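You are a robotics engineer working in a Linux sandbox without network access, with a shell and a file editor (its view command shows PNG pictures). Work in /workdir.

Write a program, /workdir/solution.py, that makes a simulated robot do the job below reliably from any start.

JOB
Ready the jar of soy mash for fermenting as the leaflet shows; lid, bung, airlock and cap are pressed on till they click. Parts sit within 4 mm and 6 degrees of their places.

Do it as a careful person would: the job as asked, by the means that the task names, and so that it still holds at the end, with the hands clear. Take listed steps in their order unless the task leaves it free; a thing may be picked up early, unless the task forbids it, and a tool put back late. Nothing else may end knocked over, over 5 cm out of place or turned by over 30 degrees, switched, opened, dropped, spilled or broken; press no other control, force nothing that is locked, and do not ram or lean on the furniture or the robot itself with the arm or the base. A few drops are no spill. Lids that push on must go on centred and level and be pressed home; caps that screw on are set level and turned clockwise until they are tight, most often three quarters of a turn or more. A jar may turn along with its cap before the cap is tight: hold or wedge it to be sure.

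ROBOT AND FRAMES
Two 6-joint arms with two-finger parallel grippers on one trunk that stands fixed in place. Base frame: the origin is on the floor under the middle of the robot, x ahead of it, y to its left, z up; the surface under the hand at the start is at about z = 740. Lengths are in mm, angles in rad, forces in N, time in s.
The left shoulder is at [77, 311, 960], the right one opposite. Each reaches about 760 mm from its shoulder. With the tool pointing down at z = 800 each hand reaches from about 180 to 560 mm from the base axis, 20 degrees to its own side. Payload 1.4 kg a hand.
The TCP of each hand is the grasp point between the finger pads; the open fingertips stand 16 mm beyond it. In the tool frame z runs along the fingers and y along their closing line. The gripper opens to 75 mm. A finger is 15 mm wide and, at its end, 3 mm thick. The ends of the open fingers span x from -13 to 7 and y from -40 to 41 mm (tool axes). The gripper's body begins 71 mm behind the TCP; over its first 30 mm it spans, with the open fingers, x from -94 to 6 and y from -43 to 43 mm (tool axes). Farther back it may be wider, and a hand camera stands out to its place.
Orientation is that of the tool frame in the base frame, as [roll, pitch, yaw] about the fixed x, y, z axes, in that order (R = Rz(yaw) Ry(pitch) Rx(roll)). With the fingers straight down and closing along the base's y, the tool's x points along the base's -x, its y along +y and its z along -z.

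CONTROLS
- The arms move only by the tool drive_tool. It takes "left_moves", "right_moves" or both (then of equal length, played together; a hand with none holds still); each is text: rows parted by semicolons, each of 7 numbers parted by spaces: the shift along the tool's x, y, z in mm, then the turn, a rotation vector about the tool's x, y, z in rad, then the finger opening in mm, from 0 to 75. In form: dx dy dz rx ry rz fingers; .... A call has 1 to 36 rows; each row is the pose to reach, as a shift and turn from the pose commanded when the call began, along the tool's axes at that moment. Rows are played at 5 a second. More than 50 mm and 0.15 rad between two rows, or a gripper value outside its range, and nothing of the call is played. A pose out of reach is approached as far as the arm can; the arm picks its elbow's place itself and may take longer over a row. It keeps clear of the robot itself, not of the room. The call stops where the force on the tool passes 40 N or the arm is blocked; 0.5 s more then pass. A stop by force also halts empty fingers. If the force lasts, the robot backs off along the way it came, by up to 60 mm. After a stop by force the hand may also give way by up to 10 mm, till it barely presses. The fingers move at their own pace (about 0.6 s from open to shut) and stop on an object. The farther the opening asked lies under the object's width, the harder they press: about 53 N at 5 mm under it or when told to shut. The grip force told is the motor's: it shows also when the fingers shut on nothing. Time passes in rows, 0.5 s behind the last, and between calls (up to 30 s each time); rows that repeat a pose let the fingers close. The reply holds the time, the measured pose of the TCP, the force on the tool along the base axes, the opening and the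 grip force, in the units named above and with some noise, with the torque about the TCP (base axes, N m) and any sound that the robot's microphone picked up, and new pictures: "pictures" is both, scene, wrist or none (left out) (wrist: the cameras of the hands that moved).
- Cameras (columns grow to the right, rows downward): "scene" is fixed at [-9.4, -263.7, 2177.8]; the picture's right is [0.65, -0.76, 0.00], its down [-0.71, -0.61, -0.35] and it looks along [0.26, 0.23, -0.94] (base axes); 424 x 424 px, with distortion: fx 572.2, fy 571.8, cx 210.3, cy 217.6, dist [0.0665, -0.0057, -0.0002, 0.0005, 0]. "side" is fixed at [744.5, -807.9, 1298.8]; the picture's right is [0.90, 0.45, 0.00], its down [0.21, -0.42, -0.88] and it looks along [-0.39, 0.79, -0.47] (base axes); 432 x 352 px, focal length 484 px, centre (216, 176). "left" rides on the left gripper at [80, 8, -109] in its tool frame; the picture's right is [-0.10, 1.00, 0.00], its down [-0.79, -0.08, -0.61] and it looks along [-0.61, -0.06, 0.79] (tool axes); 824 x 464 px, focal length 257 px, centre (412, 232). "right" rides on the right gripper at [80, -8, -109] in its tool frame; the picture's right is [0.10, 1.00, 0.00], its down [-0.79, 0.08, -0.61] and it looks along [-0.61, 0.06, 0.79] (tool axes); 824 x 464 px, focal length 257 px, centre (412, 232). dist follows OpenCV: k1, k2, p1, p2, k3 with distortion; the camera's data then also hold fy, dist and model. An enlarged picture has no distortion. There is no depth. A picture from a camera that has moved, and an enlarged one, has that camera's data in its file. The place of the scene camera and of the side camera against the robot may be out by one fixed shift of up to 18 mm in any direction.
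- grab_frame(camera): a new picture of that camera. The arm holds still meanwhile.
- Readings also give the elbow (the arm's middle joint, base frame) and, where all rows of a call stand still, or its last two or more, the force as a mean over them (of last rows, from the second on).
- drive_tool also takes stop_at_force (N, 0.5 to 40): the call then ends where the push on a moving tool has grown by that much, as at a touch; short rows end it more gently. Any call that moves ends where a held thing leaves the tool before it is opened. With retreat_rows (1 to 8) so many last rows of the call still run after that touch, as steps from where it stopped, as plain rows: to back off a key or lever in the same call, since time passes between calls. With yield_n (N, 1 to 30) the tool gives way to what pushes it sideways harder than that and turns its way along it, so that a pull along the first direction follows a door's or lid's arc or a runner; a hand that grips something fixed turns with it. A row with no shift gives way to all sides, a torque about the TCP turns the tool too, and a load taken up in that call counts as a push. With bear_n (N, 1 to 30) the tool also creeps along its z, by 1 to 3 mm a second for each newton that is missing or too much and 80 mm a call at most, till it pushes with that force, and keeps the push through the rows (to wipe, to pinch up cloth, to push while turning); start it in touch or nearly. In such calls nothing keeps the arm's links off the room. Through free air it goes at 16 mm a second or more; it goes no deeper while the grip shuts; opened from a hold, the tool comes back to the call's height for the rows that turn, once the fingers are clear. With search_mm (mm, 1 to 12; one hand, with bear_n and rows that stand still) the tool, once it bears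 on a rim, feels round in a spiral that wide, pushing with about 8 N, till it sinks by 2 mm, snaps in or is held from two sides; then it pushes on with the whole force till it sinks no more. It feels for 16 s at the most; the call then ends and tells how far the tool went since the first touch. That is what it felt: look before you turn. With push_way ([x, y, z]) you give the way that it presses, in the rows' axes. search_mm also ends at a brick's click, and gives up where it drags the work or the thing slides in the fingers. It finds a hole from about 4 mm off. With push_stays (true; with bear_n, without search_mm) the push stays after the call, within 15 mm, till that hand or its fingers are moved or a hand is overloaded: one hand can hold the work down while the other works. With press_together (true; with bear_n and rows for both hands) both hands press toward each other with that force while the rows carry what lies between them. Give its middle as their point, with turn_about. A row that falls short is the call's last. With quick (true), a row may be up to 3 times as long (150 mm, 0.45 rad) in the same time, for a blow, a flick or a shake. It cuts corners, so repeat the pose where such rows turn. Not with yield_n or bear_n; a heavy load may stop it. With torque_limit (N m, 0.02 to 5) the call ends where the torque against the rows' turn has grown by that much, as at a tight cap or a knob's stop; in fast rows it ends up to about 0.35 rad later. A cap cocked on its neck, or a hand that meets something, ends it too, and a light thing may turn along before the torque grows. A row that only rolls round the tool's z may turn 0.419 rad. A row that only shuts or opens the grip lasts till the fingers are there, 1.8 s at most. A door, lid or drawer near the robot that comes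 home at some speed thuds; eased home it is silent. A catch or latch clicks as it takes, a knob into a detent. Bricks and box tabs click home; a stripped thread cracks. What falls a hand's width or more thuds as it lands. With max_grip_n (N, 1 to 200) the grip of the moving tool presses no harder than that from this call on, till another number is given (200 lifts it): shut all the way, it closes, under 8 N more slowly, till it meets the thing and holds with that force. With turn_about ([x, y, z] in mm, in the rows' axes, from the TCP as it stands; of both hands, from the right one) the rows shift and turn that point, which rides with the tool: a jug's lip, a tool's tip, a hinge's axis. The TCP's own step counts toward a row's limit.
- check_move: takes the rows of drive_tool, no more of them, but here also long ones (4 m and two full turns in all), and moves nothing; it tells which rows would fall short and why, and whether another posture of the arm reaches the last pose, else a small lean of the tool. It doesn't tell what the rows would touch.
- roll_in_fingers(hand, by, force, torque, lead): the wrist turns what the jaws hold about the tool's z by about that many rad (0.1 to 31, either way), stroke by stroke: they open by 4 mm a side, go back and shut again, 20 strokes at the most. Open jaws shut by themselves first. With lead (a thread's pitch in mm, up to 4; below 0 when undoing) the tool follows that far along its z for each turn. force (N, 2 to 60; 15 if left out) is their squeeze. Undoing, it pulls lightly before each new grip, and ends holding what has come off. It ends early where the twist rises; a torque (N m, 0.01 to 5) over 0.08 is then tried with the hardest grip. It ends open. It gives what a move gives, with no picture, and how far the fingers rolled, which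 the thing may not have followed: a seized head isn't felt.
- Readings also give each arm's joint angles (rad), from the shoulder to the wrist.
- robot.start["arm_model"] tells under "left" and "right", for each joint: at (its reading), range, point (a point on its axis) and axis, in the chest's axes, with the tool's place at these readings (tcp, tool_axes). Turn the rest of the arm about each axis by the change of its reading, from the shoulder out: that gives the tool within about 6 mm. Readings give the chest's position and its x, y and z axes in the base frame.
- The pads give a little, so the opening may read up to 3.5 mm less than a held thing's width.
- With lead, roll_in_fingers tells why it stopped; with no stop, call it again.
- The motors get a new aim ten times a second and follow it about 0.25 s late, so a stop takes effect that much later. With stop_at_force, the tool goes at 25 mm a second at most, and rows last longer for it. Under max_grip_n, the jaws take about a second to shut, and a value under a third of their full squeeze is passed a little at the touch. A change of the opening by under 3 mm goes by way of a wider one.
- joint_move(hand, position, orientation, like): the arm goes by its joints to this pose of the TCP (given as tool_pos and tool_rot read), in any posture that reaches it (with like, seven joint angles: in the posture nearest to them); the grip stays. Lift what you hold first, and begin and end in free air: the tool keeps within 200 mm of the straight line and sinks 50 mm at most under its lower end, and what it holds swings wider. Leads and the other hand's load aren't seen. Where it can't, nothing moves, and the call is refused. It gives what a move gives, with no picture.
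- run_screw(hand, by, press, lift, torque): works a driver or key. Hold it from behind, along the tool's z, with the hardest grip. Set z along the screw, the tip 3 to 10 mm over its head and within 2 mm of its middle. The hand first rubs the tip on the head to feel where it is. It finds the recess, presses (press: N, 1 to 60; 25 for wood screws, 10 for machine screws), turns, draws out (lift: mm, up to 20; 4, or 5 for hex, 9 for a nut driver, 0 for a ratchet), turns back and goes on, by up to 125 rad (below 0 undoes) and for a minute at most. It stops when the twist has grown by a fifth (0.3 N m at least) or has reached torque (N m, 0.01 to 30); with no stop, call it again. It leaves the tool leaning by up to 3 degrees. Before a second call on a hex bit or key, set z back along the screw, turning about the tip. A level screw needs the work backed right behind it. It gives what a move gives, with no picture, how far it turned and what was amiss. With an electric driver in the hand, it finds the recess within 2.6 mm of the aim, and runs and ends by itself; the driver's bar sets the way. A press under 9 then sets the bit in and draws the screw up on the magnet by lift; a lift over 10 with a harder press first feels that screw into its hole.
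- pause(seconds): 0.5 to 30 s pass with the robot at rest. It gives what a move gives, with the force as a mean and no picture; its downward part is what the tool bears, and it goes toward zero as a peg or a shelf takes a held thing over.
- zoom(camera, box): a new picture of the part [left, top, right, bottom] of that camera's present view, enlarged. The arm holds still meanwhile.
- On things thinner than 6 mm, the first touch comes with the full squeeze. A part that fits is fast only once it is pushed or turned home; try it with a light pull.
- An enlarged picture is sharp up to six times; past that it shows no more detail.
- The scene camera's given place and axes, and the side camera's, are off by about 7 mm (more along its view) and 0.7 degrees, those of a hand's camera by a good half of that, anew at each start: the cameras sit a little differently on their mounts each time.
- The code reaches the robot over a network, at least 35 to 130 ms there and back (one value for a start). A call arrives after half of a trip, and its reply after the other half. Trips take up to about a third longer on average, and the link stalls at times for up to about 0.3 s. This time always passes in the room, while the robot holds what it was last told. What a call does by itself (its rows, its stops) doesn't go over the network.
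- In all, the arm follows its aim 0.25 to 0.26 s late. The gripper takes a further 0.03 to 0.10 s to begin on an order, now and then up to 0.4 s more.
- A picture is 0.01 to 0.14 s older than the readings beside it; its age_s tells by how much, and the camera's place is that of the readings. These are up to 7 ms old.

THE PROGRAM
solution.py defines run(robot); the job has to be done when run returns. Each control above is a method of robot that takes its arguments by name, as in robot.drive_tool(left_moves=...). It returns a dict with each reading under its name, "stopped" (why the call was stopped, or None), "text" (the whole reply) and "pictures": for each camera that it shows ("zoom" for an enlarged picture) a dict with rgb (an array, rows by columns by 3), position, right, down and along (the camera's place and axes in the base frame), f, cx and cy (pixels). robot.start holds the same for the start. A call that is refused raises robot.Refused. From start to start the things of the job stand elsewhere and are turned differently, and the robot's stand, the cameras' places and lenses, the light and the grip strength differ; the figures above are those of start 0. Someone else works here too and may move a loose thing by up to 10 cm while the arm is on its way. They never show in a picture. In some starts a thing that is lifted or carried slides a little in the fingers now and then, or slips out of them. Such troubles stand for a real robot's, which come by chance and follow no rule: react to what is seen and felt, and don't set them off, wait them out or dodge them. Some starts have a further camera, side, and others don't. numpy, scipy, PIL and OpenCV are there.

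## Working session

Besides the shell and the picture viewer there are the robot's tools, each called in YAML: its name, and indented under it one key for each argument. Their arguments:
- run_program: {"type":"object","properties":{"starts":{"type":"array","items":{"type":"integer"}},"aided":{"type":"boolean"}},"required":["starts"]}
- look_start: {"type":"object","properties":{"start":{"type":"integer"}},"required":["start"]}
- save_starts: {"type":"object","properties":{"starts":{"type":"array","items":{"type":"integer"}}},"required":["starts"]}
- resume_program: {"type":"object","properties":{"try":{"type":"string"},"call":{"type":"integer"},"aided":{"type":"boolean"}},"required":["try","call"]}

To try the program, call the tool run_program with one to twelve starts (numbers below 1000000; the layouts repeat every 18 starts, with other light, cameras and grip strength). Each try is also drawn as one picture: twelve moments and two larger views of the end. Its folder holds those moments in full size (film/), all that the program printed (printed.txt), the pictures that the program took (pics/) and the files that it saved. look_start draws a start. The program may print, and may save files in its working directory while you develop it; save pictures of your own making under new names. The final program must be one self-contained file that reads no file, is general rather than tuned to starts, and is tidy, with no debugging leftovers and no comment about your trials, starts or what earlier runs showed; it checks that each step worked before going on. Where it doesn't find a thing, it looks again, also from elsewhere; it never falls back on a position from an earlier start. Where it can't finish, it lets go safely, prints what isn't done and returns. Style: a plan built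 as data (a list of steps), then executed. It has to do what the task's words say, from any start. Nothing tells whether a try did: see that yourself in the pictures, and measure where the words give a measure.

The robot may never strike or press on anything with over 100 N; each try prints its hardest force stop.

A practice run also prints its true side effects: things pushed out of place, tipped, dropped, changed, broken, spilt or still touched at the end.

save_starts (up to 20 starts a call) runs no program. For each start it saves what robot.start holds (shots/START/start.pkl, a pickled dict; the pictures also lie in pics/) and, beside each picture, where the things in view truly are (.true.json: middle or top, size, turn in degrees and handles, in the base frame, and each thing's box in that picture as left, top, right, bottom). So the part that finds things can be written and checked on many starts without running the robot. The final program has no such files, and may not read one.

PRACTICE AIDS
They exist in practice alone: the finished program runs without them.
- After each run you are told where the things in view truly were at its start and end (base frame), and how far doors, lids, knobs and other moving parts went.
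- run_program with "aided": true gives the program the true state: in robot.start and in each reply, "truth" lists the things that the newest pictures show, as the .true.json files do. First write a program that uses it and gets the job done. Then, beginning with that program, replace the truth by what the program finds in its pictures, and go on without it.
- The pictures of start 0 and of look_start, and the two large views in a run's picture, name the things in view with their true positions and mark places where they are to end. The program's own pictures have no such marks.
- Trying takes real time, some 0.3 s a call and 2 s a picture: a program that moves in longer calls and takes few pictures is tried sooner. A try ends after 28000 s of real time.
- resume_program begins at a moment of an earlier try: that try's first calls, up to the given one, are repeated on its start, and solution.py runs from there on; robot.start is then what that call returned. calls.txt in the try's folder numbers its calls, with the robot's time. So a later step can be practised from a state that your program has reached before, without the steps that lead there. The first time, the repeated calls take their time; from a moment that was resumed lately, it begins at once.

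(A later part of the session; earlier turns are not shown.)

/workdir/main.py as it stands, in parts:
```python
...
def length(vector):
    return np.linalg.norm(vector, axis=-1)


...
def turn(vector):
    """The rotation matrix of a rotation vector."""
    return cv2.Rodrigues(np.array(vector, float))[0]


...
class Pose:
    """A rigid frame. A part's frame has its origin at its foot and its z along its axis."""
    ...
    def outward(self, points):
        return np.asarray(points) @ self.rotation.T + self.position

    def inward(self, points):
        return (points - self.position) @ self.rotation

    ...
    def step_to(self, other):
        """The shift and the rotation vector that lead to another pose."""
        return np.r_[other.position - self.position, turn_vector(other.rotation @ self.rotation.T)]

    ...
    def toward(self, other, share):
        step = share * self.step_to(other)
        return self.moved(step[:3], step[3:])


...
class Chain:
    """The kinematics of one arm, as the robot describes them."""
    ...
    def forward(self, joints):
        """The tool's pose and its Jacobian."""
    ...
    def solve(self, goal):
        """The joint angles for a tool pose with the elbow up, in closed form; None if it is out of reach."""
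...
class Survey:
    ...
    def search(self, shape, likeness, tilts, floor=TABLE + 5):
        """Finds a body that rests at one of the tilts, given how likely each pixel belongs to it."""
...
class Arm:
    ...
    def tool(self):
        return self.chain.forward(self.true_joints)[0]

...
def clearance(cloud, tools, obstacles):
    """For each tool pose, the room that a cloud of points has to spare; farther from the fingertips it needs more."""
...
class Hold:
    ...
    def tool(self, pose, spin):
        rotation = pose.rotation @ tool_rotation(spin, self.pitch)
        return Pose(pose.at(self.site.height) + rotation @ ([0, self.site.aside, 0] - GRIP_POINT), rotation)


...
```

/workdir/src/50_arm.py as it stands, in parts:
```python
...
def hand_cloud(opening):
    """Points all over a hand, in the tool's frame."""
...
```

```bash
cd /workdir; cat src/30* src/35* src/40*
```

```text
# ---------------------------------------------------------------------------------- calibration

def stated_pose(picture):
    axes = np.transpose([picture["right"], picture["down"], picture["along"]])
    return Pose(picture["position"], Rotation.from_matrix(axes).as_matrix())


class FixedRig:
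    """A fixed camera. Its unknowns are a shift and a turn against its stated pose."""

    UNSTEADINESS = np.r_[[0.3] * 3, [0.02 * DEGREE] * 3]

    def __init__(self, picture):
        self.stated = stated_pose(picture)
        self.usual = np.zeros(6)
        self.spread = np.r_[[12.0] * 3, [0.6 * DEGREE] * 3]
        self.values = self.usual.copy()

    def camera(self, _posture):
        """The camera's true pose, and how that changes with the unknowns."""
        return self.stated.moved(self.values[:3], self.values[3:]), np.eye(6)


class ArmRig:
    """An arm with its camera. Its unknowns are each joint's zero, sag and play, and the camera's seat.

    A posture is a pair: the joint angles as read, and the way (+1 or -1) that each joint moved last.
    """

    UNSTEADINESS = np.r_[[0.7] * 3, [0.25 * DEGREE] * 3]

    def __init__(self, start, side):
        self.chain = Chain(start, side)
        tool = Pose(start[side + "_tool_pos"], Rotation.from_euler("xyz", start[side + "_tool_rot"]).as_matrix())
        self.rough_seat = tool.inverse() * stated_pose(start["pictures"][side])
        zero, zero_spread = np.zeros(6), np.array([0.5, 0.4, 0.4, 2.2, 2.2, 2.2]) * DEGREE
        sag, sag_spread = np.array([0, 1.2, 1.2, 2, 2, 0]) * 1e-5, np.array([0.01, 0.6, 0.6, 2, 2, 0.01]) * 1e-5
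        play, play_spread = np.array([2, 0, 0, 0, 0, 0]) * 1e-3, np.array([1, 0.5, 0.5, 1, 1.5, 1.5]) * 1e-3
        self.usual = np.r_[zero, sag, play, np.zeros(6)]
        self.spread = np.r_[zero_spread, sag_spread, play_spread, [0.5] * 3, [0.3 * DEGREE] * 3]
        self.values = self.usual.copy()

    @property
    def seat(self):
        return Pose(self.values[18:21], turn(self.values[21:])) * self.rough_seat

    def errors(self, joints, ways):
        """The matrix that takes zeros, sags and plays to what the joints truly have beyond their readings."""
        levers = -self.chain.forward(joints)[1][2]
        return np.hstack([np.eye(6), np.diag(levers), -np.diag(ways)])

    def true_joints(self, joints, ways):
        return joints + self.errors(joints, ways) @ self.values[:18]

    def read_joints(self, true_joints, ways):
        guess = true_joints - self.values[:6]
        return true_joints - self.errors(guess, ways) @ self.values[:18]

    def camera(self, posture):
        """The camera's true pose, and how that changes with the unknowns."""
        errors = self.errors(*posture)
        tool, jacobian = self.chain.forward(posture[0] + errors @ self.values[:18])
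        camera = tool * self.seat
        effect = np.hstack([jacobian @ errors, np.kron(np.eye(2), tool.rotation)])
        effect[:3] -= skew(camera.position - tool.position) @ effect[3:]
        return camera, effect
class Landmark:
    """A body at rest, with what was believed of its pose before any picture measured it."""

    def __init__(self, pose, sideways=20.0, height=5.0, tilt=0.3):
        self.pose = self.belief = pose
        self.spread = np.array([sideways, sideways, height, tilt, tilt, tilt])


class Calibration:
    """Estimates the rigs' unknowns, each picture's own error and the landmarks' poses from all sightings."""

    def __init__(self, rigs):
        self.rigs, self.landmarks, self.sightings = rigs, [], {}
        self.adjust()

    @staticmethod
    def sensitivity(camera, effect, landmark):
        """How a landmark's pose before a camera changes with the rig's, the picture's and its own unknowns."""
        lever = np.eye(6)
        lever[:3, 3:] = -skew(landmark.pose.position - camera.position)
        return np.hstack([-lever @ effect, -lever, np.eye(6)])

    def uncertainty(self, view, landmark):
        """The covariance of a landmark's pose as the camera of a view would see it."""
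        owners = view.rig, view, landmark
        covariance = np.diag(np.concatenate([owner.spread for owner in owners]) ** 2)
        known = np.concatenate([[owner in self.slots] * len(owner.spread) for owner in owners])
        columns = np.concatenate([self.slots[owner] for owner in owners if owner in self.slots])
        covariance[np.ix_(known, known)] = self.covariance[np.ix_(columns, columns)]
        jacobian = self.sensitivity(*view.rig.camera(view.posture), landmark)
        return jacobian @ covariance @ jacobian.T

    def surprise(self, view, landmark, match):
        """The squared distance of a match from a landmark, in standard deviations."""
        error = misfit(landmark.pose, match.pose)
        return error @ np.linalg.solve(self.uncertainty(view, landmark) + match.covariance, error)

    def add(self, view, landmark, match):
        if landmark not in self.landmarks:
            self.landmarks.append(landmark)
        to_camera = np.kron(np.eye(2), view.pose.rotation.T)
        whitening = np.linalg.inv(np.linalg.cholesky(to_camera @ match.covariance @ to_camera.T))
        self.sightings.setdefault(view, []).append((landmark, view.pose.inverse() * match.pose, whitening))

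    def adjust(self):
        """Three Gauss-Newton steps, the later ones distrusting sightings that do not fit."""
        owners = [*self.rigs, *self.sightings, *self.landmarks]
        ends = np.cumsum([len(owner.spread) for owner in owners])
        self.slots = {owner: np.arange(end - len(owner.spread), end) for owner, end in zip(owners, ends)}
        spread = np.concatenate([owner.spread for owner in owners])
        for leniency in (1e4, 50.0, 20.0):
            pull = ([rig.usual - rig.values for rig in self.rigs] + [-view.values for view in self.sightings]
                    + [misfit(mark.pose, mark.belief) for mark in self.landmarks])
            normal, gradient = np.eye(len(spread)), np.concatenate(pull) / spread
            for view, sightings in self.sightings.items():
                camera, effect = view.rig.camera(view.posture)
                camera = camera.moved(view.values[:3], view.values[3:])
                to_camera = np.kron(np.eye(2), camera.rotation.T)
                for landmark, seen, whitening in sightings:
                    columns = np.concatenate([self.slots[owner] for owner in (view.rig, view, landmark)])
                    error = whitening @ to_camera @ misfit(landmark.pose, camera * seen)
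                    jacobian = whitening @ to_camera @ self.sensitivity(camera, effect, landmark) * spread[columns]
                    trust = 1 / (1 + error @ error / leniency)
                    normal[np.ix_(columns, columns)] += trust * jacobian.T @ jacobian
                    gradient[columns] += trust * jacobian.T @ error
            step = np.linalg.solve(normal, gradient) * spread
            for owner in [*self.rigs, *self.sightings]:
                owner.values = owner.values + step[self.slots[owner]]
            for landmark in self.landmarks:
                landmark.pose = landmark.pose.moved(*step[self.slots[landmark]].reshape(2, 3))
        self.covariance = np.linalg.inv(normal) * np.outer(spread, spread)
        for view in self.sightings:
            view.pose = view.rig.camera(view.posture)[0].moved(view.values[:3], view.values[3:])
# ---------------------------------------------------------------------------------- the table from above

WORK_AREA = np.array([[170, -640], [780, -640], [780, 580], [300, 580]], float)
BOARD_TOP = TABLE + 10


def take_overview(robot, rig):
    """One sharp picture of the work area, pieced together from enlargements by the scene camera."""
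    frame = View(robot.start["pictures"]["scene"], rig)
    corners = np.vstack([np.c_[WORK_AREA, np.full(4, TABLE + height)] for height in (0, 80)])
    outline = cv2.convexHull(np.clip(frame.project(corners)[0], 0, frame.size).astype(np.float32))
    low, high = outline.min((0, 1)), outline.max((0, 1))
    scale = frame.grain(corners.mean(0)) / 0.8
    tile = frame.size / scale
    counts = np.maximum(np.ceil((high - low - 0.06 * tile) / (0.94 * tile)).astype(int), 1)
    centre = (frame.centre + 0.5 - low) * scale
    mosaic = np.zeros((*((high - low) * scale).astype(int)[::-1], 3), np.uint8)
    for cell in itertools.product(*map(range, counts)):
        middle = (low + high) / 2 + (cell - (counts - 1) / 2) * 0.94 * tile
        first = np.clip(middle - tile / 2, 0, frame.size - tile)
        square = (first + np.array([[0, 0], [1, 0], [1, 1], [0, 1]]) * tile).astype(np.float32)
        if cv2.intersectConvexConvex(outline, square)[0] < 0.03 * tile.prod():
            continue
        piece = robot.zoom(camera="scene", box=[round(float(v)) for v in (*first, *(first + tile))])["pictures"]["zoom"]
        seen = frame.rgb[int(first[1]):int(first[1] + tile[1]), int(first[0]):int(first[0] + tile[0])]
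        shrunk = cv2.resize(piece["rgb"], seen.shape[1::-1], interpolation=cv2.INTER_AREA)
        gain = 0.8 * np.median((seen + 1.0) / (shrunk + 1.0), (0, 1))
        ratio = frame.focal * scale / piece["f"]
        shift = centre - 0.5 - ratio * (np.array([piece["cx"], piece["cy"]]) - 0.5)
        cv2.warpAffine(cv2.transform(piece["rgb"], np.diag(gain)), np.c_[np.eye(2) * ratio, shift], mosaic.shape[1::-1],
                       mosaic, cv2.INTER_CUBIC, cv2.BORDER_TRANSPARENT)
    return View({"rgb": mosaic, "f": frame.focal * scale, "cx": centre[0], "cy": centre[1]}, rig)


def resting(shape, place, axis, floor):
    """The pose of a body with its middle over a place and its lowest point at a height."""
    pose = Pose.along(place - shape.middle * axis, axis)
    return pose.moved(UP * (floor - shape.lowest(pose)[2]))


def rest_axes(tilts, count=12):
    """The directions that a thing's axis can have at these tilts."""
    return [heading(side) * np.sin(tilt * DEGREE) + UP * np.cos(tilt * DEGREE)
            for tilt in tilts for side in np.linspace(0, 2 * np.pi, count if tilt % 180 else 1, endpoint=False)]


def largest_patches(mask, least):
    """The pixels of each connected patch that has at least so many, largest first."""
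    _, labels, stats, _ = cv2.connectedComponentsWithStats(mask.astype(np.uint8))
    order = 1 + np.argsort(-stats[1:, cv2.CC_STAT_AREA])
    return [np.argwhere(labels == label)[:, ::-1] for label in order if stats[label, cv2.CC_STAT_AREA] >= least]


class Survey:
    """Searches an overview for things by colour and outline. What is found is struck from the search."""

    def __init__(self, view):
        self.view, self.wood, self.paper = view, [], []
        logs = np.log(cv2.GaussianBlur(view.rgb, (0, 0), 1).astype(np.float32) + 5)
        self.tints = np.dstack([logs[..., 0] - logs[..., 1], logs[..., 2] - logs[..., 1], logs[..., 1]])
        self.free = np.zeros(view.rgb.shape[:2], np.float32)
        self.paint(view.project(np.c_[WORK_AREA, np.full(4, TABLE)])[0], 1)
        self.grain = view.grain(np.r_[WORK_AREA.mean(0), TABLE])
        samples = self.tints[::8, ::8][self.free[::8, ::8] > 0]
        cloth = np.percentile(samples, [25, 50, 50], axis=0).diagonal()
        for _ in range(12):
            cloth = np.average(samples, 0, np.exp(-0.5 * length((samples - cloth) / [0.05, 0.05, 0.4]) ** 2))
        self.tints -= cloth
        self.ground = np.maximum(CLOTH.likeness(self.tints), WOOD.likeness(self.tints))
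        table = np.vstack(largest_patches(self.thick(CLOTH.likeness(self.tints) * self.free > 0.7, 15), 20000 / self.grain ** 2))
        self.free[:] = 0
        self.paint(table, 1)

    def paint(self, pixels, value):
        cv2.fillConvexPoly(self.free, cv2.convexHull(np.round(pixels).astype(np.int32)), value)

    def thick(self, mask, width):
        """The parts of a mask that are at least so many mm wide."""
        radius = width / 2 / self.grain
        core = cv2.distanceTransform(mask.astype(np.uint8), cv2.DIST_L2, 5) > radius
        return cv2.distanceTransform((~core).astype(np.uint8), cv2.DIST_L2, 5) <= radius + 1

    def strike(self, shape, pose):
        """Takes the place of a body from the search; a ring leaves its middle free."""
        pixels = self.view.project(pose.outward(shape.skin))[0].reshape(-1, 16, 2)
        for i in range(16):
            self.paint(pixels[:, [i - 1, i]].reshape(-1, 2), 0)

    def find_boards(self):
        wood = self.thick(~self.thick(WOOD.likeness(self.tints) * self.free < 0.4, 9), 16)
        self.wood = [cv2.convexHull(pixels.astype(np.float32))[:, 0] for pixels in largest_patches(wood, 20000 / self.grain ** 2)]

    def find_leaflet(self):
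        paper = self.thick(~self.thick(WHITE.likeness(self.tints) * self.free < 0.4, 4), 7)
        for pixels in largest_patches(paper, 8000 / self.grain ** 2):
            points = self.view.at_height(pixels, TABLE)
            if np.percentile(points[:, 0], 1) > 520 and np.ptp(points[:, 1]) > 200:
                self.paint(pixels, 0)
                self.paper = [pixels[::20]]
                return

    def boards(self):
        """The wooden boards, as (box, pose) pairs."""
        rectangles = [cv2.minAreaRect(self.view.at_height(pixels, BOARD_TOP)[:, :2].astype(np.float32)) for pixels in self.wood]
        return [(Box(*sides, 20), Pose([*middle, TABLE], turn(angle * DEGREE * UP)))
                for middle, sides, angle in rectangles if min(sides) > 120 and middle[0] < 680]

    def fixtures(self):
        """The boards, and the leaflet that leans back behind the jar, as (box, pose) pairs."""
        fixtures = self.boards()
        for pixels in self.paper:
            points = self.view.at_height(pixels, TABLE)
            front = np.percentile(points[:, 0], 1)
            across = points[points[:, 0] < front + 40, 1]
            foot = Pose([front, (across.min() + across.max()) / 2, TABLE], turn([0, 15 * DEGREE, 0]))
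            fixtures.append((Box(100, np.ptp(across), 280), foot * Pose([50, 0, 140])))
        return fixtures

    def landmark(self, shape, pose):
        """A landmark for a body that was seen at a pose, set down on what lies under it."""
        pixel = self.view.project(pose.at(shape.middle))[0]
        place = self.view.at_height(pixel, TABLE + 5 + pose.at(shape.middle)[2] - shape.lowest(pose)[2])
        aside = min([board.distance(frame.inward(place) * [1, 1, 0]) for board, frame in self.boards()], default=0)
        on_board, on_table = aside <= -10, aside > shape.radius + 8
        floor = BOARD_TOP if aside < 0 else TABLE
        if (on_board or on_table) and abs(pose.axis[2]) > 0.9:
            return Landmark(resting(shape, place, UP * np.sign(pose.axis[2]), floor), 20, 0.5, 0.005)
        return Landmark(resting(shape, place, pose.axis, floor), 20, 4, 0.25)

    def likely_places(self, shape, likeness, count):
        """The pixels around which most of a colour lies, in a patch of a body's size with bare ground about it."""
        def blur(picture, reach):
            return cv2.GaussianBlur(cv2.resize(picture, None, fx=0.25, fy=0.25, interpolation=cv2.INTER_AREA),
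                                    (0, 0), reach / self.grain / 4)

        score = blur(likeness, 0.75 * shape.radius) * blur(self.ground, 1.5 * shape.size) ** 2
        peaks = np.argwhere((score == cv2.dilate(score, np.ones((7, 7), np.uint8))) & (score > 0.002))
        return 4 * peaks[np.argsort(-score[tuple(peaks.T)])[:count], ::-1] + 1.5

    def mean_at(self, picture, pixels):
        columns, rows = np.clip(np.round(pixels), 0, self.view.size - 1).astype(int).T
        return picture[rows, columns].mean()

    def best_match(self, shape, likeness, ranked, apart=True):
        """Refines the most promising poses, and keeps the one whose edges and colour agree best."""
        best, most = NO_MATCH, 0.15
        for _, pose in sorted(ranked, key=lambda result: -result[0])[:5]:
            match = fit_edges(self.view, shape, pose, 30, 0.3)
            if match.quality < 0.4:
                continue
            inside = self.view.project(match.pose.outward(shape.filling))[0]
            _, rim, normals, _ = self.view.edges(shape, match.pose, 3)
            open_ground = np.maximum(*(self.mean_at(self.ground, rim + side * normals) for side in (4, -4))) if apart else 1
            merit = match.quality * np.sqrt(self.mean_at(likeness, inside) * open_ground) * (1.15 if match.pose.tilt < 0.5 else 1)
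            if merit > most:
                best, most = match, merit
        return best

    def around(self, place, radius):
        """A map that is one within a radius of a place and zero elsewhere."""
        middle = tuple(self.view.project(place)[0].astype(int).tolist())
        return cv2.circle(np.zeros_like(self.free), middle, int(radius / self.grain), 1, -1)

    def search(self, shape, likeness, tilts, floor=TABLE + 5):
        """Finds a body that rests at one of the tilts, given how likely each pixel belongs to it."""
        likeness = (1 - self.ground) * likeness
        likeness *= self.free * np.where(self.thick(likeness > 0.2, 2.7 * shape.radius), 0.1, 1)
        ranked = []
        for pixel in self.likely_places(shape, likeness, 6):
            place = self.view.at_height(pixel, floor + min(shape.middle, 1.2 * shape.radius))
            poses = [resting(shape, place, axis, floor) for axis in rest_axes(tilts, int(shape.size))]
            ranked += slide_outlines(self.view, shape, poses, 0.8 * shape.size, likeness)
        return self.best_match(shape, likeness, ranked)

    def search_sleeve(self, jar):
        """Finds the sleeve on its circle round the jar."""
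        likeness = SLEEVE.colour.likeness(self.tints) * np.maximum(self.free, 0.5)
        poses = [Pose(jar.position + SLEEVE_OFFSET * heading(side)) for side in np.arange(60) * 6 * DEGREE]
        ranked = [slide_outlines(self.view, SLEEVE.shape, [pose], 4, likeness)[0] for pose in poses]
        return self.best_match(SLEEVE.shape, likeness, ranked, apart=False)
```

```bash
cd /workdir; cat src/20*
```

```text
# ---------------------------------------------------------------------------------- shapes and pictures

class Shape:
    """A body of revolution, given by closed outlines of (radius, height), each counter-clockwise."""

    CELL, AROUND = 0.25, 30

    def __init__(self, *outlines):
        self.outlines = [np.array(outline, float) for outline in outlines]
        self.corners = np.vstack(self.outlines)
        self.radius, self.height = self.corners.max(0)
        self.middle = (self.corners[:, 1].min() + self.height) / 2
        self.size = np.hypot(self.radius, self.height - self.middle)
        empty = np.ones((np.array([self.height + 2 * self.AROUND, self.radius + self.AROUND]) / self.CELL).astype(int), np.uint8)
        for outline in self.outlines:
            cv2.fillPoly(empty, [np.round((outline + [0, self.AROUND]) / self.CELL * 16).astype(np.int32)], 0, shift=4)
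        outside, inside = (cv2.distanceTransform(mask, cv2.DIST_L2, 5) for mask in (empty, 1 - empty))
        self.distances = (outside - inside + 1 - empty) * self.CELL
        rows, columns = np.nonzero(1 - empty)
        chosen = np.searchsorted(np.cumsum(columns), np.linspace(0.01, 0.99, 70) * columns.sum())
        self.filling = (columns[chosen, None] * self.CELL * heading(np.arange(70) * 2.4)
                        + (rows[chosen, None] * self.CELL - self.AROUND) * UP)
        self.skin = np.vstack([radius * heading(np.arange(16) * np.pi / 8) + height * UP for radius, height in self.corners])

    def distance(self, points):
        """How far points in the body's frame lie outside it."""
        radius, height = np.hypot(points[..., 0], points[..., 1]), points[..., 2]
        column = np.minimum(radius / self.CELL + 0.5, self.distances.shape[1] - 1)
        row = np.clip((height + self.AROUND) / self.CELL + 0.5, 0, self.distances.shape[0] - 1)
        at_least = np.maximum(radius - self.radius, abs(height - self.height / 2) - self.height / 2)
        return np.maximum(self.distances[row.astype(int), column.astype(int)], at_least)

    def lowest(self, pose):
        """The body's lowest point."""
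        downhill = unit(pose.axis[2] * pose.axis - UP)
        points = pose.position + self.corners @ np.array([downhill, pose.axis])
        return points[points[:, 2].argmin()]

    def hides(self, eye, points):
        """Which points this body hides from an eye; all in the body's frame."""
        way, to_middle = unit(eye - points), self.middle * UP - points
        nearest = (to_middle * way).sum(1)
        near = (length(to_middle - way * nearest[:, None]) < self.size) & (nearest > -self.size)
        first = np.maximum(nearest[near] - self.size, 0.8)
        along = first[:, None] + (nearest[near] + self.size - first)[:, None] * np.linspace(0, 1, 70) ** 1.6
        near[near] = (self.distance(points[near, None] + way[near, None] * along[..., None]) < -0.1).any(1)
        return near

    def edges(self, eye, spacing):
        """Points on the edges that an eye sees, their directions, and whether they are contours or mere creases."""
        eye_radius, eye_angle = np.hypot(eye[0], eye[1]), np.arctan2(eye[1], eye[0])
        found = []
        for outline in self.outlines:
            sides = np.roll(outline, -1, 0) - outline
            normals = unit(sides[:, ::-1] * [1, -1])
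            for i, (radius, height) in enumerate(outline):
                if radius == 0:
                    continue
                angle = np.linspace(0, 2 * np.pi, max(16, int(2 * np.pi * radius / spacing)), endpoint=False)
                to_eye = np.c_[eye_radius * np.cos(angle - eye_angle) - radius, np.full_like(angle, eye[2] - height)]
                before, after = to_eye @ normals[i - 1] > 0, to_eye @ normals[i] > 0
                cos, sin, zero = np.cos(angle), np.sin(angle), 0 * angle
                circle = np.c_[radius * cos, radius * sin, height + zero, -sin, cos, zero, before ^ after]
                found.append(circle[before | after])
                if normals[i, 0] < 0.2 or length(sides[i]) < 1.9:
                    continue
                grazing = (radius - normals[i, 1] / normals[i, 0] * (eye[2] - height)) / max(eye_radius, 1e-6)
                if abs(grazing) < 0.98:
                    count = max(1, int(length(sides[i]) / spacing))
                    line = outline[i] + (np.arange(count)[:, None] + 0.5) / count * sides[i]
                    for angle in eye_angle + np.arccos(grazing) * np.array([1, -1]):
                        plane = np.array([heading(angle), UP])
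                        found.append(np.c_[line @ plane, np.tile(unit(sides[i]) @ plane, (count, 1)), np.ones(count)])
        found = np.vstack(found)
        found = found[~self.hides(eye, found[:, :3])]
        return found[:, :3], found[:, 3:6], found[:, 6] > 0


class Box:
    """A block about its frame's origin."""

    def __init__(self, *sides):
        self.half = np.array(sides) / 2
        self.size = length(self.half)

    def distance(self, points):
        beyond = abs(points) - self.half
        return length(np.maximum(beyond, 0)) + np.minimum(beyond.max(-1), 0)


class Cloud:
    """A body known by points on it that lie some 20 mm apart."""

    def __init__(self, points):
        self.tree = cKDTree(points)

    def distance(self, points):
        return self.tree.query(points, distance_upper_bound=100)[0].clip(max=100) - 10


class Fingers:
    """The two fingers at some opening, as wedges in the tool's frame."""

    FACES = np.array([[1, 0, 0], [0, 0, 1], [0, 0, -1], [-1, 0, 1.1], [0, -1, 0], [0, 1, 0.3]])

    def __init__(self, opening):
        self.opening = opening

    def section(self, side, back):
        """The four corners of one finger's cross-section, so far back from its tip."""
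        return np.array([[x, side * (self.opening / 2 + y), 16 - back]
                         for x in (6, -2 - 0.95 * back) for y in (0, 3 + 0.27 * back)])

    def hides(self, eye, points):
        """Which points lie behind a finger, or close enough to it to be confused with its edge."""
        bounds = np.array([7.5, 17.5, 80, 21.5, 1 - self.opening / 2, 9.3 + self.opening / 2])
        hidden = np.zeros(len(points), bool)
        for mirror in ([1, 1, 1], [1, -1, 1]):
            faces = self.FACES * mirror
            rate = (points - eye) @ faces.T
            share = (bounds - faces @ eye) / np.where(rate == 0, 1e-9, rate)
            hidden |= np.where(rate < 0, share, 0).max(1) < np.where(rate >= 0, share, 1).min(1).clip(max=1)
        return hidden


class View:
    """A picture with its camera's best known pose, and the (body, pose) pairs that may hide things in it."""

    def __init__(self, picture, rig, posture=None):
        self.rgb = np.asarray(picture["rgb"])
        self.size = np.array(self.rgb.shape[1::-1])
        self.focal = picture["f"]
        self.centre = np.array([picture["cx"], picture["cy"]]) - 0.5
        self.rig, self.posture = rig, posture
        self.values, self.spread = np.zeros(6), rig.UNSTEADINESS
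        self.pose = rig.camera(posture)[0]
        self.screens = []

    def project(self, points):
        local = self.pose.inward(points)
        depth = np.maximum(local[..., 2], 1e-3)
        return local[..., :2] / depth[..., None] * self.focal + self.centre, depth

    def ray(self, pixels):
        """The directions of pixels, scaled to a depth of one."""
        flat = (np.asarray(pixels) - self.centre) / self.focal
        return np.concatenate([flat, np.ones_like(flat[..., :1])], -1) @ self.pose.rotation.T

    def at_height(self, pixels, height):
        ray = self.ray(pixels)
        return self.pose.position + ray * ((height - self.pose.position[2]) / ray[..., 2])[..., None]

    def grain(self, point):
        """The size of a pixel at a point."""
        return max(self.project(point)[1], 30) / self.focal

    def sample(self, pixels):
        grid = pixels.reshape(len(pixels), -1, 2).astype(np.float32)
        colours = cv2.remap(self.rgb, grid, None, cv2.INTER_LINEAR, borderMode=cv2.BORDER_REPLICATE)
        return colours.reshape(pixels.shape[:-1] + (3,)).astype(np.float32)

    def shows(self, points):
        pixels, depth = self.project(points)
        shown = (pixels > 3).all(1) & (pixels < self.size - 4).all(1) & (depth > 20)
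        for body, pose in self.screens:
            shown[shown] = ~body.hides(pose.inward(self.pose.position), pose.inward(points[shown]))
        return shown

    def edges(self, shape, pose, spacing):
        """A body's edges in this picture: their points, pixels, normals and weights."""
        step = max(spacing * self.grain(pose.at(shape.middle)), shape.radius / 25)
        points, tangents, contour = shape.edges(pose.inward(self.pose.position), step)
        points = pose.outward(points)
        shown = self.shows(points)
        points, tangents = points[shown], tangents[shown] @ pose.rotation.T
        pixels, depth = self.project(points)
        along = self.project(points + 0.1 * tangents)[0] - pixels
        weights = np.minimum(length(along) * depth / (0.1 * self.focal), 1) * np.where(contour[shown], 1, 0.3)
        return points, pixels, unit(along)[:, ::-1] * [-1, 1], weights

    def nearest_edges(self, pixels, normals, reach):
        """How far along each normal the picture's most likely edge lies, and how clear that is (0 to 1)."""
        pace = max(0.5, reach / 12)
        across = np.arange(-int(reach / pace) - 4, int(reach / pace) + 5) * pace
        along = np.linspace(-1, 1, 5)[:, None] * max(2, reach / 4) * (normals[:, None, ::-1] * [1, -1])
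        profiles = self.sample((pixels[:, None] + across[:, None] * normals[:, None])[:, :, None] + along[:, None])
        blur = max(0.9 / pace, 1.0)
        contrast = length(gaussian_filter1d(profiles.mean(2), blur, axis=1, order=1)) * blur * 2.5
        left, peak, right = contrast[:, :-2], contrast[:, 1:-1], contrast[:, 2:]
        offsets = across[1:-1] + pace * np.clip(0.5 * (left - right) / np.minimum(left - 2 * peak + right, -1e-6), -0.5, 0.5)
        clarity = ((peak >= left) & (peak > right) & (abs(offsets) <= reach)) * peak ** 2 / (peak ** 2 + 20 ** 2)
        best = np.arange(len(pixels)), np.argmax(clarity * np.sqrt(peak) * np.exp(-1.4 * (offsets / reach) ** 2), 1)
        return offsets[best], clarity[best]


@dataclass
class Match:
    """A body's pose as one picture shows it, its covariance (shift, turn), and the share of its edges that agree."""

    pose: Pose
    covariance: np.ndarray
    quality: float


NO_MATCH = Match(Pose(np.zeros(3)), np.eye(6), 0.0)


def misfit(pose, other):
    """The shift and the swing of the axis that lead from one pose of a part to another."""
    return np.r_[other.position - pose.position, swing(pose.axis, other.axis)]


def fit_edges(view, shape, start, depth, tilt):
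    """Refines a body's pose until its edges lie on those of the picture; it starts right to about a depth and a tilt."""
    pose, grain = start, view.grain(start.at(shape.middle))
    prior = np.diag(np.r_[[20.0] * 3, [tilt] * 3] ** -2)
    prior[:3, :3] += np.outer(*[unit(start.at(shape.middle) - view.pose.position) / depth] * 2)
    widest = np.clip(0.05 * shape.size / grain + 1 / grain, 4, 20)
    for reach in (*np.geomspace(widest, 2.5, 5), 2.5):
        points, pixels, normals, weights = view.edges(shape, pose, 3)
        if weights.sum() < 8:
            return NO_MATCH
        offsets, clarity = view.nearest_edges(pixels, normals, reach)
        middle = pose.at(shape.middle)
        slant = (normals * (pixels - view.centre)).sum(1) / view.focal
        gradient = (np.c_[normals, -slant] * (view.focal / view.project(points)[1])[:, None]) @ view.pose.rotation.T
        jacobian = np.c_[gradient, np.cross(points - middle, gradient)]
        pull, step = np.r_[start.at(shape.middle) - middle, swing(pose.axis, start.axis)], np.zeros(6)
        for scale in np.array([2, 1.4, 1, 1]) * reach / 3:
            trust = weights * clarity / (1 + ((offsets - jacobian @ step) / scale) ** 2) ** 2
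            trust *= min(1, 15 / max(trust.sum(), 1e-6)) / (reach / 6) ** 2
            normal = jacobian.T @ (jacobian * trust[:, None])
            step = np.linalg.solve(normal + prior, jacobian.T @ (trust * offsets) + prior @ pull)
        axis = turn(step[3:]) @ pose.axis
        pose = Pose.along(middle + step[:3] - shape.middle * axis, axis)
    agree = (abs(offsets - jacobian @ step) < 1.1) * np.minimum(clarity / 0.15, 1)
    to_foot = np.block([[np.eye(3), skew(shape.middle * axis)], [np.zeros((3, 3)), np.eye(3)]])
    covariance = to_foot @ np.linalg.inv(normal + np.diag(np.r_[[50.0] * 3, [1.0] * 3] ** -2)) @ to_foot.T
    mistaken_size = (middle - view.pose.position) * (0.008 + (0.4 * grain + 0.05) / shape.radius)
    covariance[:3, :3] += np.outer(mistaken_size, mistaken_size)
    return Match(pose, covariance, weights @ agree / (weights.sum() + 3))


def slide_outlines(view, shape, poses, radius, likeness=None):
    """Slides each pose's outline over the picture, up to a radius; gives (score, best place) for each.

    A likeness map, if given, tells for each pixel how well its colour suits the body.
    """
    middle = poses[0].at(shape.middle)
    grain = view.grain(middle)
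    shrink = min(1.0, 45 * grain / max(shape.size, 22))
    room = int(radius / grain * shrink) + 1
    half = int(2.2 * shape.size / grain * shrink) + room + 2
    corner = view.project(middle)[0] * shrink - half
    smooth = cv2.GaussianBlur(view.rgb, (0, 0), 0.45 / shrink) if shrink < 0.8 else view.rgb

    def cut(picture):
        return cv2.warpAffine(picture, np.c_[np.eye(2) * shrink, -corner], (2 * half + 1,) * 2, borderMode=cv2.BORDER_REPLICATE)

    def windows(pixels):
        cells = np.clip(np.round(pixels * shrink - corner).astype(int) - room, 0, 2 * (half - room))
        return [np.s_[y:y + 2 * room + 1, x:x + 2 * room + 1] for x, y in cells]

    patch = cv2.GaussianBlur(cut(smooth).astype(np.float32), (0, 0), 0.9)
    suits = None if likeness is None else cut(likeness)
    dx, dy = cv2.Sobel(patch, -1, 1, 0) / 8, cv2.Sobel(patch, -1, 0, 1) / 8
    xx, yy, xy = (dx * dx).sum(2), (dy * dy).sum(2), (dx * dy).sum(2)
    cosines, sines = (cv2.GaussianBlur(part / (xx + yy + 4 ** 2), (0, 0), 0.8) for part in (xx - yy, 2 * xy))
    results = []
    for pose in poses:
        _, pixels, normals, weights = view.edges(shape, pose, 2.5 / shrink)
        score = np.zeros((2 * room + 1,) * 2, np.float32)
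        for window, (nx, ny), weight in zip(windows(pixels), normals.tolist(), weights.tolist()):
            score += weight * (nx * nx - ny * ny) * cosines[window] + weight * 2 * nx * ny * sines[window]
        if suits is not None:
            score *= np.mean([suits[window] for window in windows(view.project(pose.outward(shape.filling))[0])], 0)
        shift = np.array(np.unravel_index(score.argmax(), score.shape)[::-1]) - room
        pixel, depth = view.project(pose.at(shape.middle))
        place = view.pose.position + view.ray(pixel + shift / shrink) * depth
        results.append((score.max() / (weights.sum() + 8), pose.moved(place - pose.at(shape.middle))))
    return results


def leanings(shape, pose, angle, count=8):
    """A pose leant by an angle toward all sides, about the body's middle."""
    axes = [pose.rotation @ (heading(side) * np.sin(angle) + UP * np.cos(angle))
            for side in np.linspace(0, 2 * np.pi, count, endpoint=False)]
    return [Pose.along(pose.at(shape.middle) - shape.middle * axis, axis) for axis in axes]


def find_shape(view, shape, guess, radius, depth, tilt):
    """Looks for a body within a radius of a guess whose depth and tilt have these standard deviations."""
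    outward = guess.at(shape.middle) - view.pose.position
    depths = int(min(2.5 * depth / length(outward), 0.16) / 0.04)
    poses = [guess]
    for ring in range(1, min(int(tilt / (3.5 * DEGREE)), 3) + 1):
        poses += leanings(shape, guess, ring * 8 * DEGREE, 6 * ring)
    poses = [pose.moved(outward * 0.04 * k) for pose in poses for k in sorted(range(-depths, depths + 1), key=abs)]
    ranked = sorted(slide_outlines(view, shape, poses, radius), key=lambda result: -result[0])
    starts = [pose for _, pose in ranked[:3]] + [guess] * (len(poses) > 1)
    matches = [fit_edges(view, shape, pose, max(depth, 2), max(tilt, 1.5 * DEGREE)) for pose in starts]
    return max(matches, key=lambda match: match.quality)


def find_fingertips(view, tool, opening):
    """By how much the camera must shift to see the fingertips where the picture has them, or None."""
    shade = np.log(view.rgb.mean(2, dtype=np.float32) + 20)
    normal, moment = np.zeros((3, 3)), np.zeros(3)
    for side in (1, -1):
        corners = tool.outward(np.vstack([Fingers(opening).section(side, back) for back in (0, 9, 20)]))
        pixels, tip = view.project(corners)[0], corners[:2].mean(0)
        rim = int(1.2 / view.grain(tip)) + 1
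        low, high = (pixels[:8].min(0) - rim).astype(int), (pixels[:8].max(0) + rim).astype(int)
        inside = np.zeros((high - low)[::-1], np.uint8)
        cv2.fillConvexPoly(inside, np.round(cv2.convexHull((pixels - low).astype(np.float32)) * 16).astype(np.int32), 1, shift=4)
        disc = cv2.getStructuringElement(cv2.MORPH_ELLIPSE, (2 * rim + 1,) * 2)
        within, around = inside - cv2.erode(inside, disc), cv2.dilate(inside, disc) - inside
        contrast = cv2.matchTemplate(shade, (around / around.sum() - within / within.sum()).astype(np.float32), cv2.TM_CCORR)
        rows, columns = np.indices(contrast.shape)
        contrast[np.hypot(columns - low[0], rows - low[1]) * view.grain(tip) > 12] = 0
        _, best, _, place = cv2.minMaxLoc(contrast)
        if best < 0.3:
            return None
        ray = unit(view.ray(view.project(tip)[0] + place - low))
        across = np.eye(3) - np.outer(ray, ray)
        normal, moment = normal + across, moment + across @ (tip - view.pose.position)
    shift = np.linalg.solve(normal, moment)
    return shift if length(shift) < 20 else None
```

```bash
cd /workdir; cat > t14.py <<'E'
import pickle,re,sys
from main import *
np.set_printoptions(precision=1,suppress=True,linewidth=200)
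D=pickle.load(open('runs/024_start0/log.pkl','rb'));st=D['start']
L,R=Chain(st,'left'),Chain(st,'right')
print(L.points,L.axes,L.rest,L.tool.position,L.limits,sep='\n')
import collections
c=collections.Counter(re.sub(r'[-\d.]+','N',t)[:300] for *_,t in D['out'])
for k,v in c.most_common(): print(v,k)
E
python3 t14.py
```

```text
[[  59.9  299.8  919.1]
 [  76.9  310.3  960. ]
 [  98.2  323.6 1222.8]
 [ 312.2  456.8 1230.7]
 [ 346.1  477.9 1156.9]
 [ 312.5  457.4 1121.4]]
[[ 0.   0.  -1. ]
 [-0.5  0.8  0. ]
 [-0.5  0.8  0. ]
 [-0.5  0.8  0. ]
 [ 0.8  0.5  0. ]
 [ 0.  -0.   1. ]]
[-0.6  0.1  1.7  1.4  1.6 -0.6]
[268.5 458.8 990.5]
[[-2.6 -1.5  0.  -1.5  0.  -2.1]
 [ 3.   2.1  3.1  1.5  3.1  2.1]]
107 every row is in reach
38 right hand would fall short: row N (row N: the arm would meet the other arm; short by N mm and N rad; no clear posture reaches the last pose from here; it does with the tool turned by [N, N, N] rad about the base axes)
7 right hand would fall short: row N (row N: the arm would meet the robot's body; short by N mm and N rad; no clear posture reaches the last pose from here; it does with the tool turned by [N, N, N] rad about the base axes)
2 right hand would fall short: row N (row N: the arm would meet the other arm; short by N mm and N rad; no clear posture reaches the last pose from here)
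1 right hand would fall short: row N (row N: the arm would meet the other arm; short by N mm and N rad; another posture of the arm reaches the last pose)
1 right hand would fall short: row N (row N: the arm would meet the robot's body; short by N mm and N rad; another posture of the arm reaches the last pose)
1 right hand would fall short: row N (row N: the arm would meet the robot's body; short by N mm and N rad; no clear posture reaches the last pose from here)
```

```bash
cd /workdir; cat > t14.py <<'E'
import pickle,re,sys
from main import *
np.set_printoptions(precision=1,suppress=True,linewidth=200)
D=pickle.load(open('runs/024_start0/log.pkl','rb'));st=D['start']
L,R=Chain(st,'left'),Chain(st,'right')
def skel(c,j):
    rotation, shift = np.eye(3), np.zeros(3);P=[]
    for i,a in enumerate(j-c.rest):
        p=rotation@c.points[i]+shift;P.append(p)
        rotation=rotation@turn(c.axes[i]*a);shift=p-rotation@c.points[i]
    tool=Pose(shift,rotation)*c.tool
    return np.array(P),tool
P,t=skel(L,L.rest);print(t.inward(P))
names=['up','fore','w1','w2','hand','cam']
def segs(c,j):
    P,t=skel(c,j)
    return [(P[1],P[2]),(P[2],P[3]),(P[3],P[4]),(P[4],t.outward([-44,0,-131])),(t.outward([-44,0,-100]),t.outward([0,0,0])),(t.outward([40,0,-117]),t.outward([85,0,-117]))]
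def sd(a,b):
    A=np.linspace(*a,30);B=np.linspace(*b,30);return length(A[:,None]-B).min()
rows=[]
for jl,cmd,goal,text in D['out']:
    m=re.search(r'would meet (the other arm|the robot.s body); short by ([\d.]+) mm and ([\d.]+)',text)
    if m:
        s=cmd.step_to(goal);share=1-float(m[2])/length(s[:3]);sh2=1-float(m[3])/length(s[3:]);p=cmd.toward(goal,share)
    else: p=goal;share=sh2=1
    jr=R.solve(p)
    if jr is None: continue
    d=np.array([[sd(a,b) for b in segs(R,jr)] for a in segs(L,jl)]);k=np.unravel_index(d.argmin(),d.shape)
    P,t=skel(R,jr)
    rows.append((m[1] if m else 'free',d.min(),names[k[0]],names[k[1]],share,sh2,P[3],P[2],t.position))
for r in sorted(rows,key=lambda r:r[1]):
    if r[0]!='free' or r[1]<150: print('%-17s %.0f %s %s %.2f %.2f'%r[:6],*(r[6:] if 'body' in r[0] else []))
print()
for r in rows:
    if r[0]=='free' and np.hypot(*r[6][:2])<230: print(*r[6:])
E
python3 t14.py
```

```text
[[ 209.2 -159.    69.7]
 [ 192.1 -148.1   28.9]
 [ 170.9 -131.9 -233.7]
 [ -43.6    0.6 -240.2]
 [ -77.6   20.7 -166.2]
 [ -43.9   -0.1 -130.9]]
free              38 hand hand 1.00 1.00
free              39 hand hand 1.00 1.00
free              45 hand hand 1.00 1.00
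free              50 cam hand 1.00 1.00
free              52 hand hand 1.00 1.00
the other arm     55 hand hand 0.98 0.97
free              61 hand hand 1.00 1.00
the other arm     62 hand hand 0.93 0.93
free              63 hand hand 1.00 1.00
free              63 hand hand 1.00 1.00
free              67 hand hand 1.00 1.00
the other arm     68 hand hand 0.92 0.92
free              69 cam hand 1.00 1.00
the other arm     69 hand hand 0.82 0.82
the other arm     70 hand hand 0.91 0.90
the other arm     70 hand hand 0.90 0.89
free              71 hand hand 1.00 1.00
the other arm     72 hand hand 0.99 0.99
the other arm     72 hand hand 0.92 0.93
free              76 cam hand 1.00 1.00
free              77 hand hand 1.00 1.00
the other arm     78 hand hand 0.86 0.85
free              78 hand hand 1.00 1.00
the other arm     78 hand hand 0.91 0.89
the other arm     79 hand hand 0.91 0.92
the other arm     79 hand hand 0.96 0.96
free              79 hand hand 1.00 1.00
free              79 hand hand 1.00 1.00
free              80 hand hand 1.00 1.00
free              80 hand hand 1.00 1.00
free              81 hand hand 1.00 1.00
the other arm     83 hand hand 0.96 0.96
the other arm     83 hand hand 0.86 0.87
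the other arm     84 hand hand 0.92 0.92
free              84 hand hand 1.00 1.00
the other arm     85 hand hand 0.92 0.91
free              85 hand hand 1.00 1.00
free              86 hand hand 1.00 1.00
the other arm     86 hand hand 0.93 0.93
the other arm     86 hand hand 0.90 0.90
the other arm     87 hand hand 0.97 0.97
the other arm     87 w2 w1 0.86 0.84
the other arm     87 hand hand 0.82 0.83
the other arm     87 w2 w1 0.72 0.73
the other arm     88 w2 w1 0.81 0.79
the other arm     89 w2 w1 0.93 0.92
the other arm     91 w1 w1 0.84 0.85
the other arm     92 w2 w1 0.84 0.85
the other arm     92 w2 w1 0.71 0.69
the other arm     92 hand hand 0.94 0.94
free              92 hand hand 1.00 1.00
the other arm     93 hand hand 0.91 0.91
free              94 hand hand 1.00 1.00
free              94 hand hand 1.00 1.00
free              95 hand hand 1.00 1.00
the other arm     95 w2 w1 0.86 0.87
the other arm     96 hand hand 0.92 0.91
the other arm     96 hand hand 0.89 0.91
the other arm     96 w2 w1 0.88 0.86
free              97 hand hand 1.00 1.00
the other arm     100 hand hand 0.90 0.90
the other arm     101 hand hand 0.89 0.89
free              101 hand hand 1.00 1.00
the other arm     101 w1 w1 0.89 0.89
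free              101 w2 w1 1.00 1.00
the other arm     101 hand hand 0.95 0.95
the other arm     102 w1 w1 0.88 0.87
free              102 cam hand 1.00 1.00
free              103 hand hand 1.00 1.00
free              103 hand hand 1.00 1.00
free              103 hand hand 1.00 1.00
the other arm     105 hand hand 0.96 0.96
the other arm     105 fore w1 0.82 0.80
the other arm     105 w1 w2 0.89 0.87
free              107 hand hand 1.00 1.00
free              107 hand hand 1.00 1.00
free              109 hand hand 1.00 1.00
free              110 hand hand 1.00 1.00
free              112 hand hand 1.00 1.00
free              112 hand hand 1.00 1.00
free              114 hand hand 1.00 1.00
free              114 hand hand 1.00 1.00
free              115 hand hand 1.00 1.00
free              117 hand hand 1.00 1.00
free              118 cam hand 1.00 1.00
free              118 w1 w1 1.00 1.00
free              119 hand hand 1.00 1.00
free              120 fore w1 1.00 1.00
free              121 hand hand 1.00 1.00
free              123 cam hand 1.00 1.00
free              124 hand hand 1.00 1.00
free              126 cam hand 1.00 1.00
free              129 hand hand 1.00 1.00
free              130 hand hand 1.00 1.00
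free              130 fore w1 1.00 1.00
free              136 hand hand 1.00 1.00
the robot's body  313 up w1 0.97 0.98 [ 142.1  -24.  1085. ] [  81.  -229.2 1218.4] [194.7 -55.1 850. ]
the robot's body  568 up w1 0.88 0.89 [ 214.5 -241.4 1172.9] [ -19.7 -330.5 1202.1] [ 186.8 -253.6  930.4]
the robot's body  581 up hand 0.47 0.47 [ 198.1 -275.8 1163.3] [ -49.  -319.4 1189.4] [ 229.5 -249.9  922.6]
the robot's body  582 up cam 0.92 0.93 [ 192.  -274.3 1165. ] [ -54.7 -322.7 1185.8] [ 253.1 -267.9  928.5]
the robot's body  587 up hand 0.49 0.50 [ 203.5 -271.4 1172.5] [ -43.1 -320.9 1192.5] [ 232.5 -255.3  930.5]
the robot's body  589 up hand 0.87 0.88 [  94.8 -303.4 1194.5] [-140.  -281.7 1104.8] [ 190.8 -267.7  974.2]
the robot's body  609 up up 0.78 0.77 [ 219.  -292.1 1121.4] [ -18.8 -304.2 1204.8] [ 258.6 -285.3  880.4]
the robot's body  611 up up 0.57 0.57 [ 181.7 -316.8 1187.4] [ -68.1 -282.7 1177.8] [ 227.9 -320.9  947.4]
the robot's body  611 up up 0.50 0.51 [ 208.  -327.9 1161.7] [ -37.7 -282.  1195.5] [ 229.5 -332.4  918.3]

[ 156.4  137.1 1164.7] [ 102.  -109.1 1157.1] [228.8 141.2 934.4]
[ 208.    15.6 1157.7] [ 103.3 -207.7 1210.9] [277.7  92.5 937.2]
[ 107.4  137.9 1166.9] [  80.2 -112.9 1163.3] [179.3 152.1 936.8]
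[ 185.1    9.1 1130.6] [  95.6 -211.9 1213.1] [256.5 100.4 916.4]
[ 197.1   10.7 1209.5] [  95.3 -220.  1215.2] [241.1  53.3 972.9]
[ 161.3  -25.3 1207.1] [  74.2 -261.5 1223.1] [223.9  70.2 991.6]
[ 199.8  -32.4 1271.4] [  85.3 -251.6 1221.7] [ 256.5   39.5 1045. ]
[ 227.6  -24.7 1232.4] [  96.6 -239.9 1219.1] [241.9  -5.1 989. ]
[ 134.    55.1 1155.4] [  83.5 -186.9 1206. ] [172.7  72.5 914.4]
[  89.9 -209.3 1202.7] [  12.  -445.3 1159.6] [ 174.2 -193.7  978. ]
[ 210.6   47.1 1107.2] [ 116.4 -170.1 1194.2] [279.   34.6 875.6]
[ 163.8  -75.  1211.6] [  58.2 -303.9 1222.9] [242.6  11.3 998. ]
[ 215.4   22.2 1097.2] [ 115.5 -184.9 1200.9] [303.6  78.6 878.8]
[ 211.3  -36.5 1206.5] [  85.9 -254.9 1222. ] [265.   55.4 986.6]
[ 194.8  114.5 1096.7] [ 119.3 -117.6 1160.3] [237.8 110.7 856.1]
[  96.9   30.3 1105.8] [  71.4 -197.7 1210.6] [170.4 100.5 886.9]
[ 132.6 -166.  1176.5] [  12.8 -387.2 1195.7] [ 188.6 -162.7  939.3]
[ 114.8    7.1 1092.6] [  75.9 -210.4 1214.2] [172.8 119.2 884.6]
```

```bash
cd /workdir; cat >> t14.py <<'E'
print('----')
out=[]
for jl,cmd,goal,text in D['out']:
    m=re.search(r'would meet (the other arm|the robot.s body); short by ([\d.]+) mm and ([\d.]+)',text)
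    if m:
        s=cmd.step_to(goal);share=1-float(m[2])/length(s[:3]);p=cmd.toward(goal,share)
    else: p=goal
    jr=R.solve(p)
    if jr is None or (m and 'body' in m[1]): continue
    d=np.array([[sd(a,b) for b in segs(R,jr)[:4]] for a in segs(L,jl)[:4]]).min()
    g=clearance(hand_cloud(75),[p],[(HAND,L.forward(jl)[0])])[0]
    out.append((bool(m),g,d))
print('blocked',[(round(g),round(d)) for m,g,d in sorted(out) if m])
print('free',[(round(g),round(d)) for m,g,d in sorted(out) if not m and (g<25 or d<130)])
for jl,cmd,goal,text in D['out'][-45:]:
    jr=R.solve(goal);P,t=skel(R,jr)
    if P[2][0]<50: print('body' in text,jr.round(2)*57.3,P[2])
E
python3 t14.py | sed -n '/----/,$p'
```

```text
----
blocked [(-16, 87), (-16, 89), (-15, 95), (-15, 93), (-15, 92), (-15, 87), (-15, 94), (-15, 116), (-15, 134), (-14, 96), (-14, 88), (-14, 93), (-14, 106), (-14, 129), (-14, 94), (-14, 85), (-13, 88), (-13, 103), (-13, 110), (-12, 92), (-12, 93), (-12, 97), (-12, 102), (-12, 93), (-12, 124), (-12, 89), (-12, 91), (-12, 92), (-12, 106), (-12, 113), (-11, 106), (-11, 110), (-11, 126), (-11, 105), (-11, 105), (-10, 92), (-10, 95), (-10, 105), (-8, 122), (-8, 101), (-8, 132)]
free [(-14, 130), (-13, 101), (-13, 134), (-13, 140), (-13, 135), (-13, 83), (-13, 133), (-13, 160), (-13, 113), (-13, 162), (-13, 135), (-13, 115), (-12, 111), (-12, 162), (-12, 96), (-12, 132), (-11, 126), (-11, 109), (-11, 121), (-11, 127), (-11, 118), (-11, 141), (-11, 134), (-10, 154), (-10, 111), (-10, 176), (-9, 103), (-9, 99), (-9, 138), (-9, 158), (-8, 158), (-8, 151), (-8, 120), (-8, 140), (-7, 121), (-7, 169), (-6, 123), (-3, 120), (-3, 192), (-3, 176), (0, 141), (2, 131), (2, 130), (2, 174), (2, 134), (6, 165), (7, 154), (7, 181), (8, 170), (10, 188), (10, 166), (13, 148), (15, 209), (17,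 169), (20, 195), (22, 165), (25, 186)]
True [ 17.8 -23.5 154.7  22.9  90.    0. ] [ -21.8 -326.1 1201.9]
False [ 39.5 -21.2 134.1  47.6  87.1  -7.4] [   2.5 -347.6 1206.5]
True [ 51.  -40.1 162.7  38.4 114.6  49.9] [ -35.  -416.7 1161.7]
False [ 71.6 -40.7 134.7  71.6 130.1  68.2] [  12.  -445.3 1159.6]
False [ 12.6 -10.3 133.5  40.1  76.2 -39.5] [  33.8 -306.1 1219.8]
False [ 53.9 -32.1 135.8  43.  118.   35.5] [ -11.  -397.6 1183.6]
False [ 45.3 -27.5 125.5  68.2 106.6  48.1] [ -12.4 -373.6 1193.6]
False [  4.  -16.6 129.5  65.3  91.1  27.5] [   3.6 -303.9 1212.7]
True [ 51.6 -50.4 151.8  53.9 118.6  45.8] [ -54.2 -444.4 1127.7]
True [ 12.6 -67.6 143.8  61.3  74.5 -16.6] [-158.3 -349.8 1061.3]
True [ 17.2 -32.7 142.1  44.1  97.4  14.9] [ -57.5 -336.6 1182. ]
True [ 32.1 -23.5 135.8  64.2  90.5   5.2] [ -12.5 -345.4 1202.1]
False [ 26.4 -21.8 123.2  45.3 107.2  23.5] [  -9.8 -334.9 1205.2]
False [  6.3 -19.5 150.7  10.9  93.4   4.6] [  -8.6 -307.8 1208.6]
True [ 71.1 -12.6 146.7  13.8 109.4  28.1] [  47.3 -336.3 1217.5]
False [ 49.3 -13.8 123.8  55.6 109.4  51.6] [  31.5 -333.  1216.3]
False [ 61.3 -26.9 134.7  60.7 119.8  68.8] [  12.8 -387.2 1195.7]
False [  0.6 -39.  158.7  17.8  75.1 -16. ] [ -85.6 -301.3 1165.7]
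False [ -0.6 -12.  111.2  79.6  90.5  30.9] [  25.8 -299.7 1218.4]
False [ 21.8 -26.9 127.2  68.8 100.8  44.1] [ -32.7 -337.5 1195.2]
```

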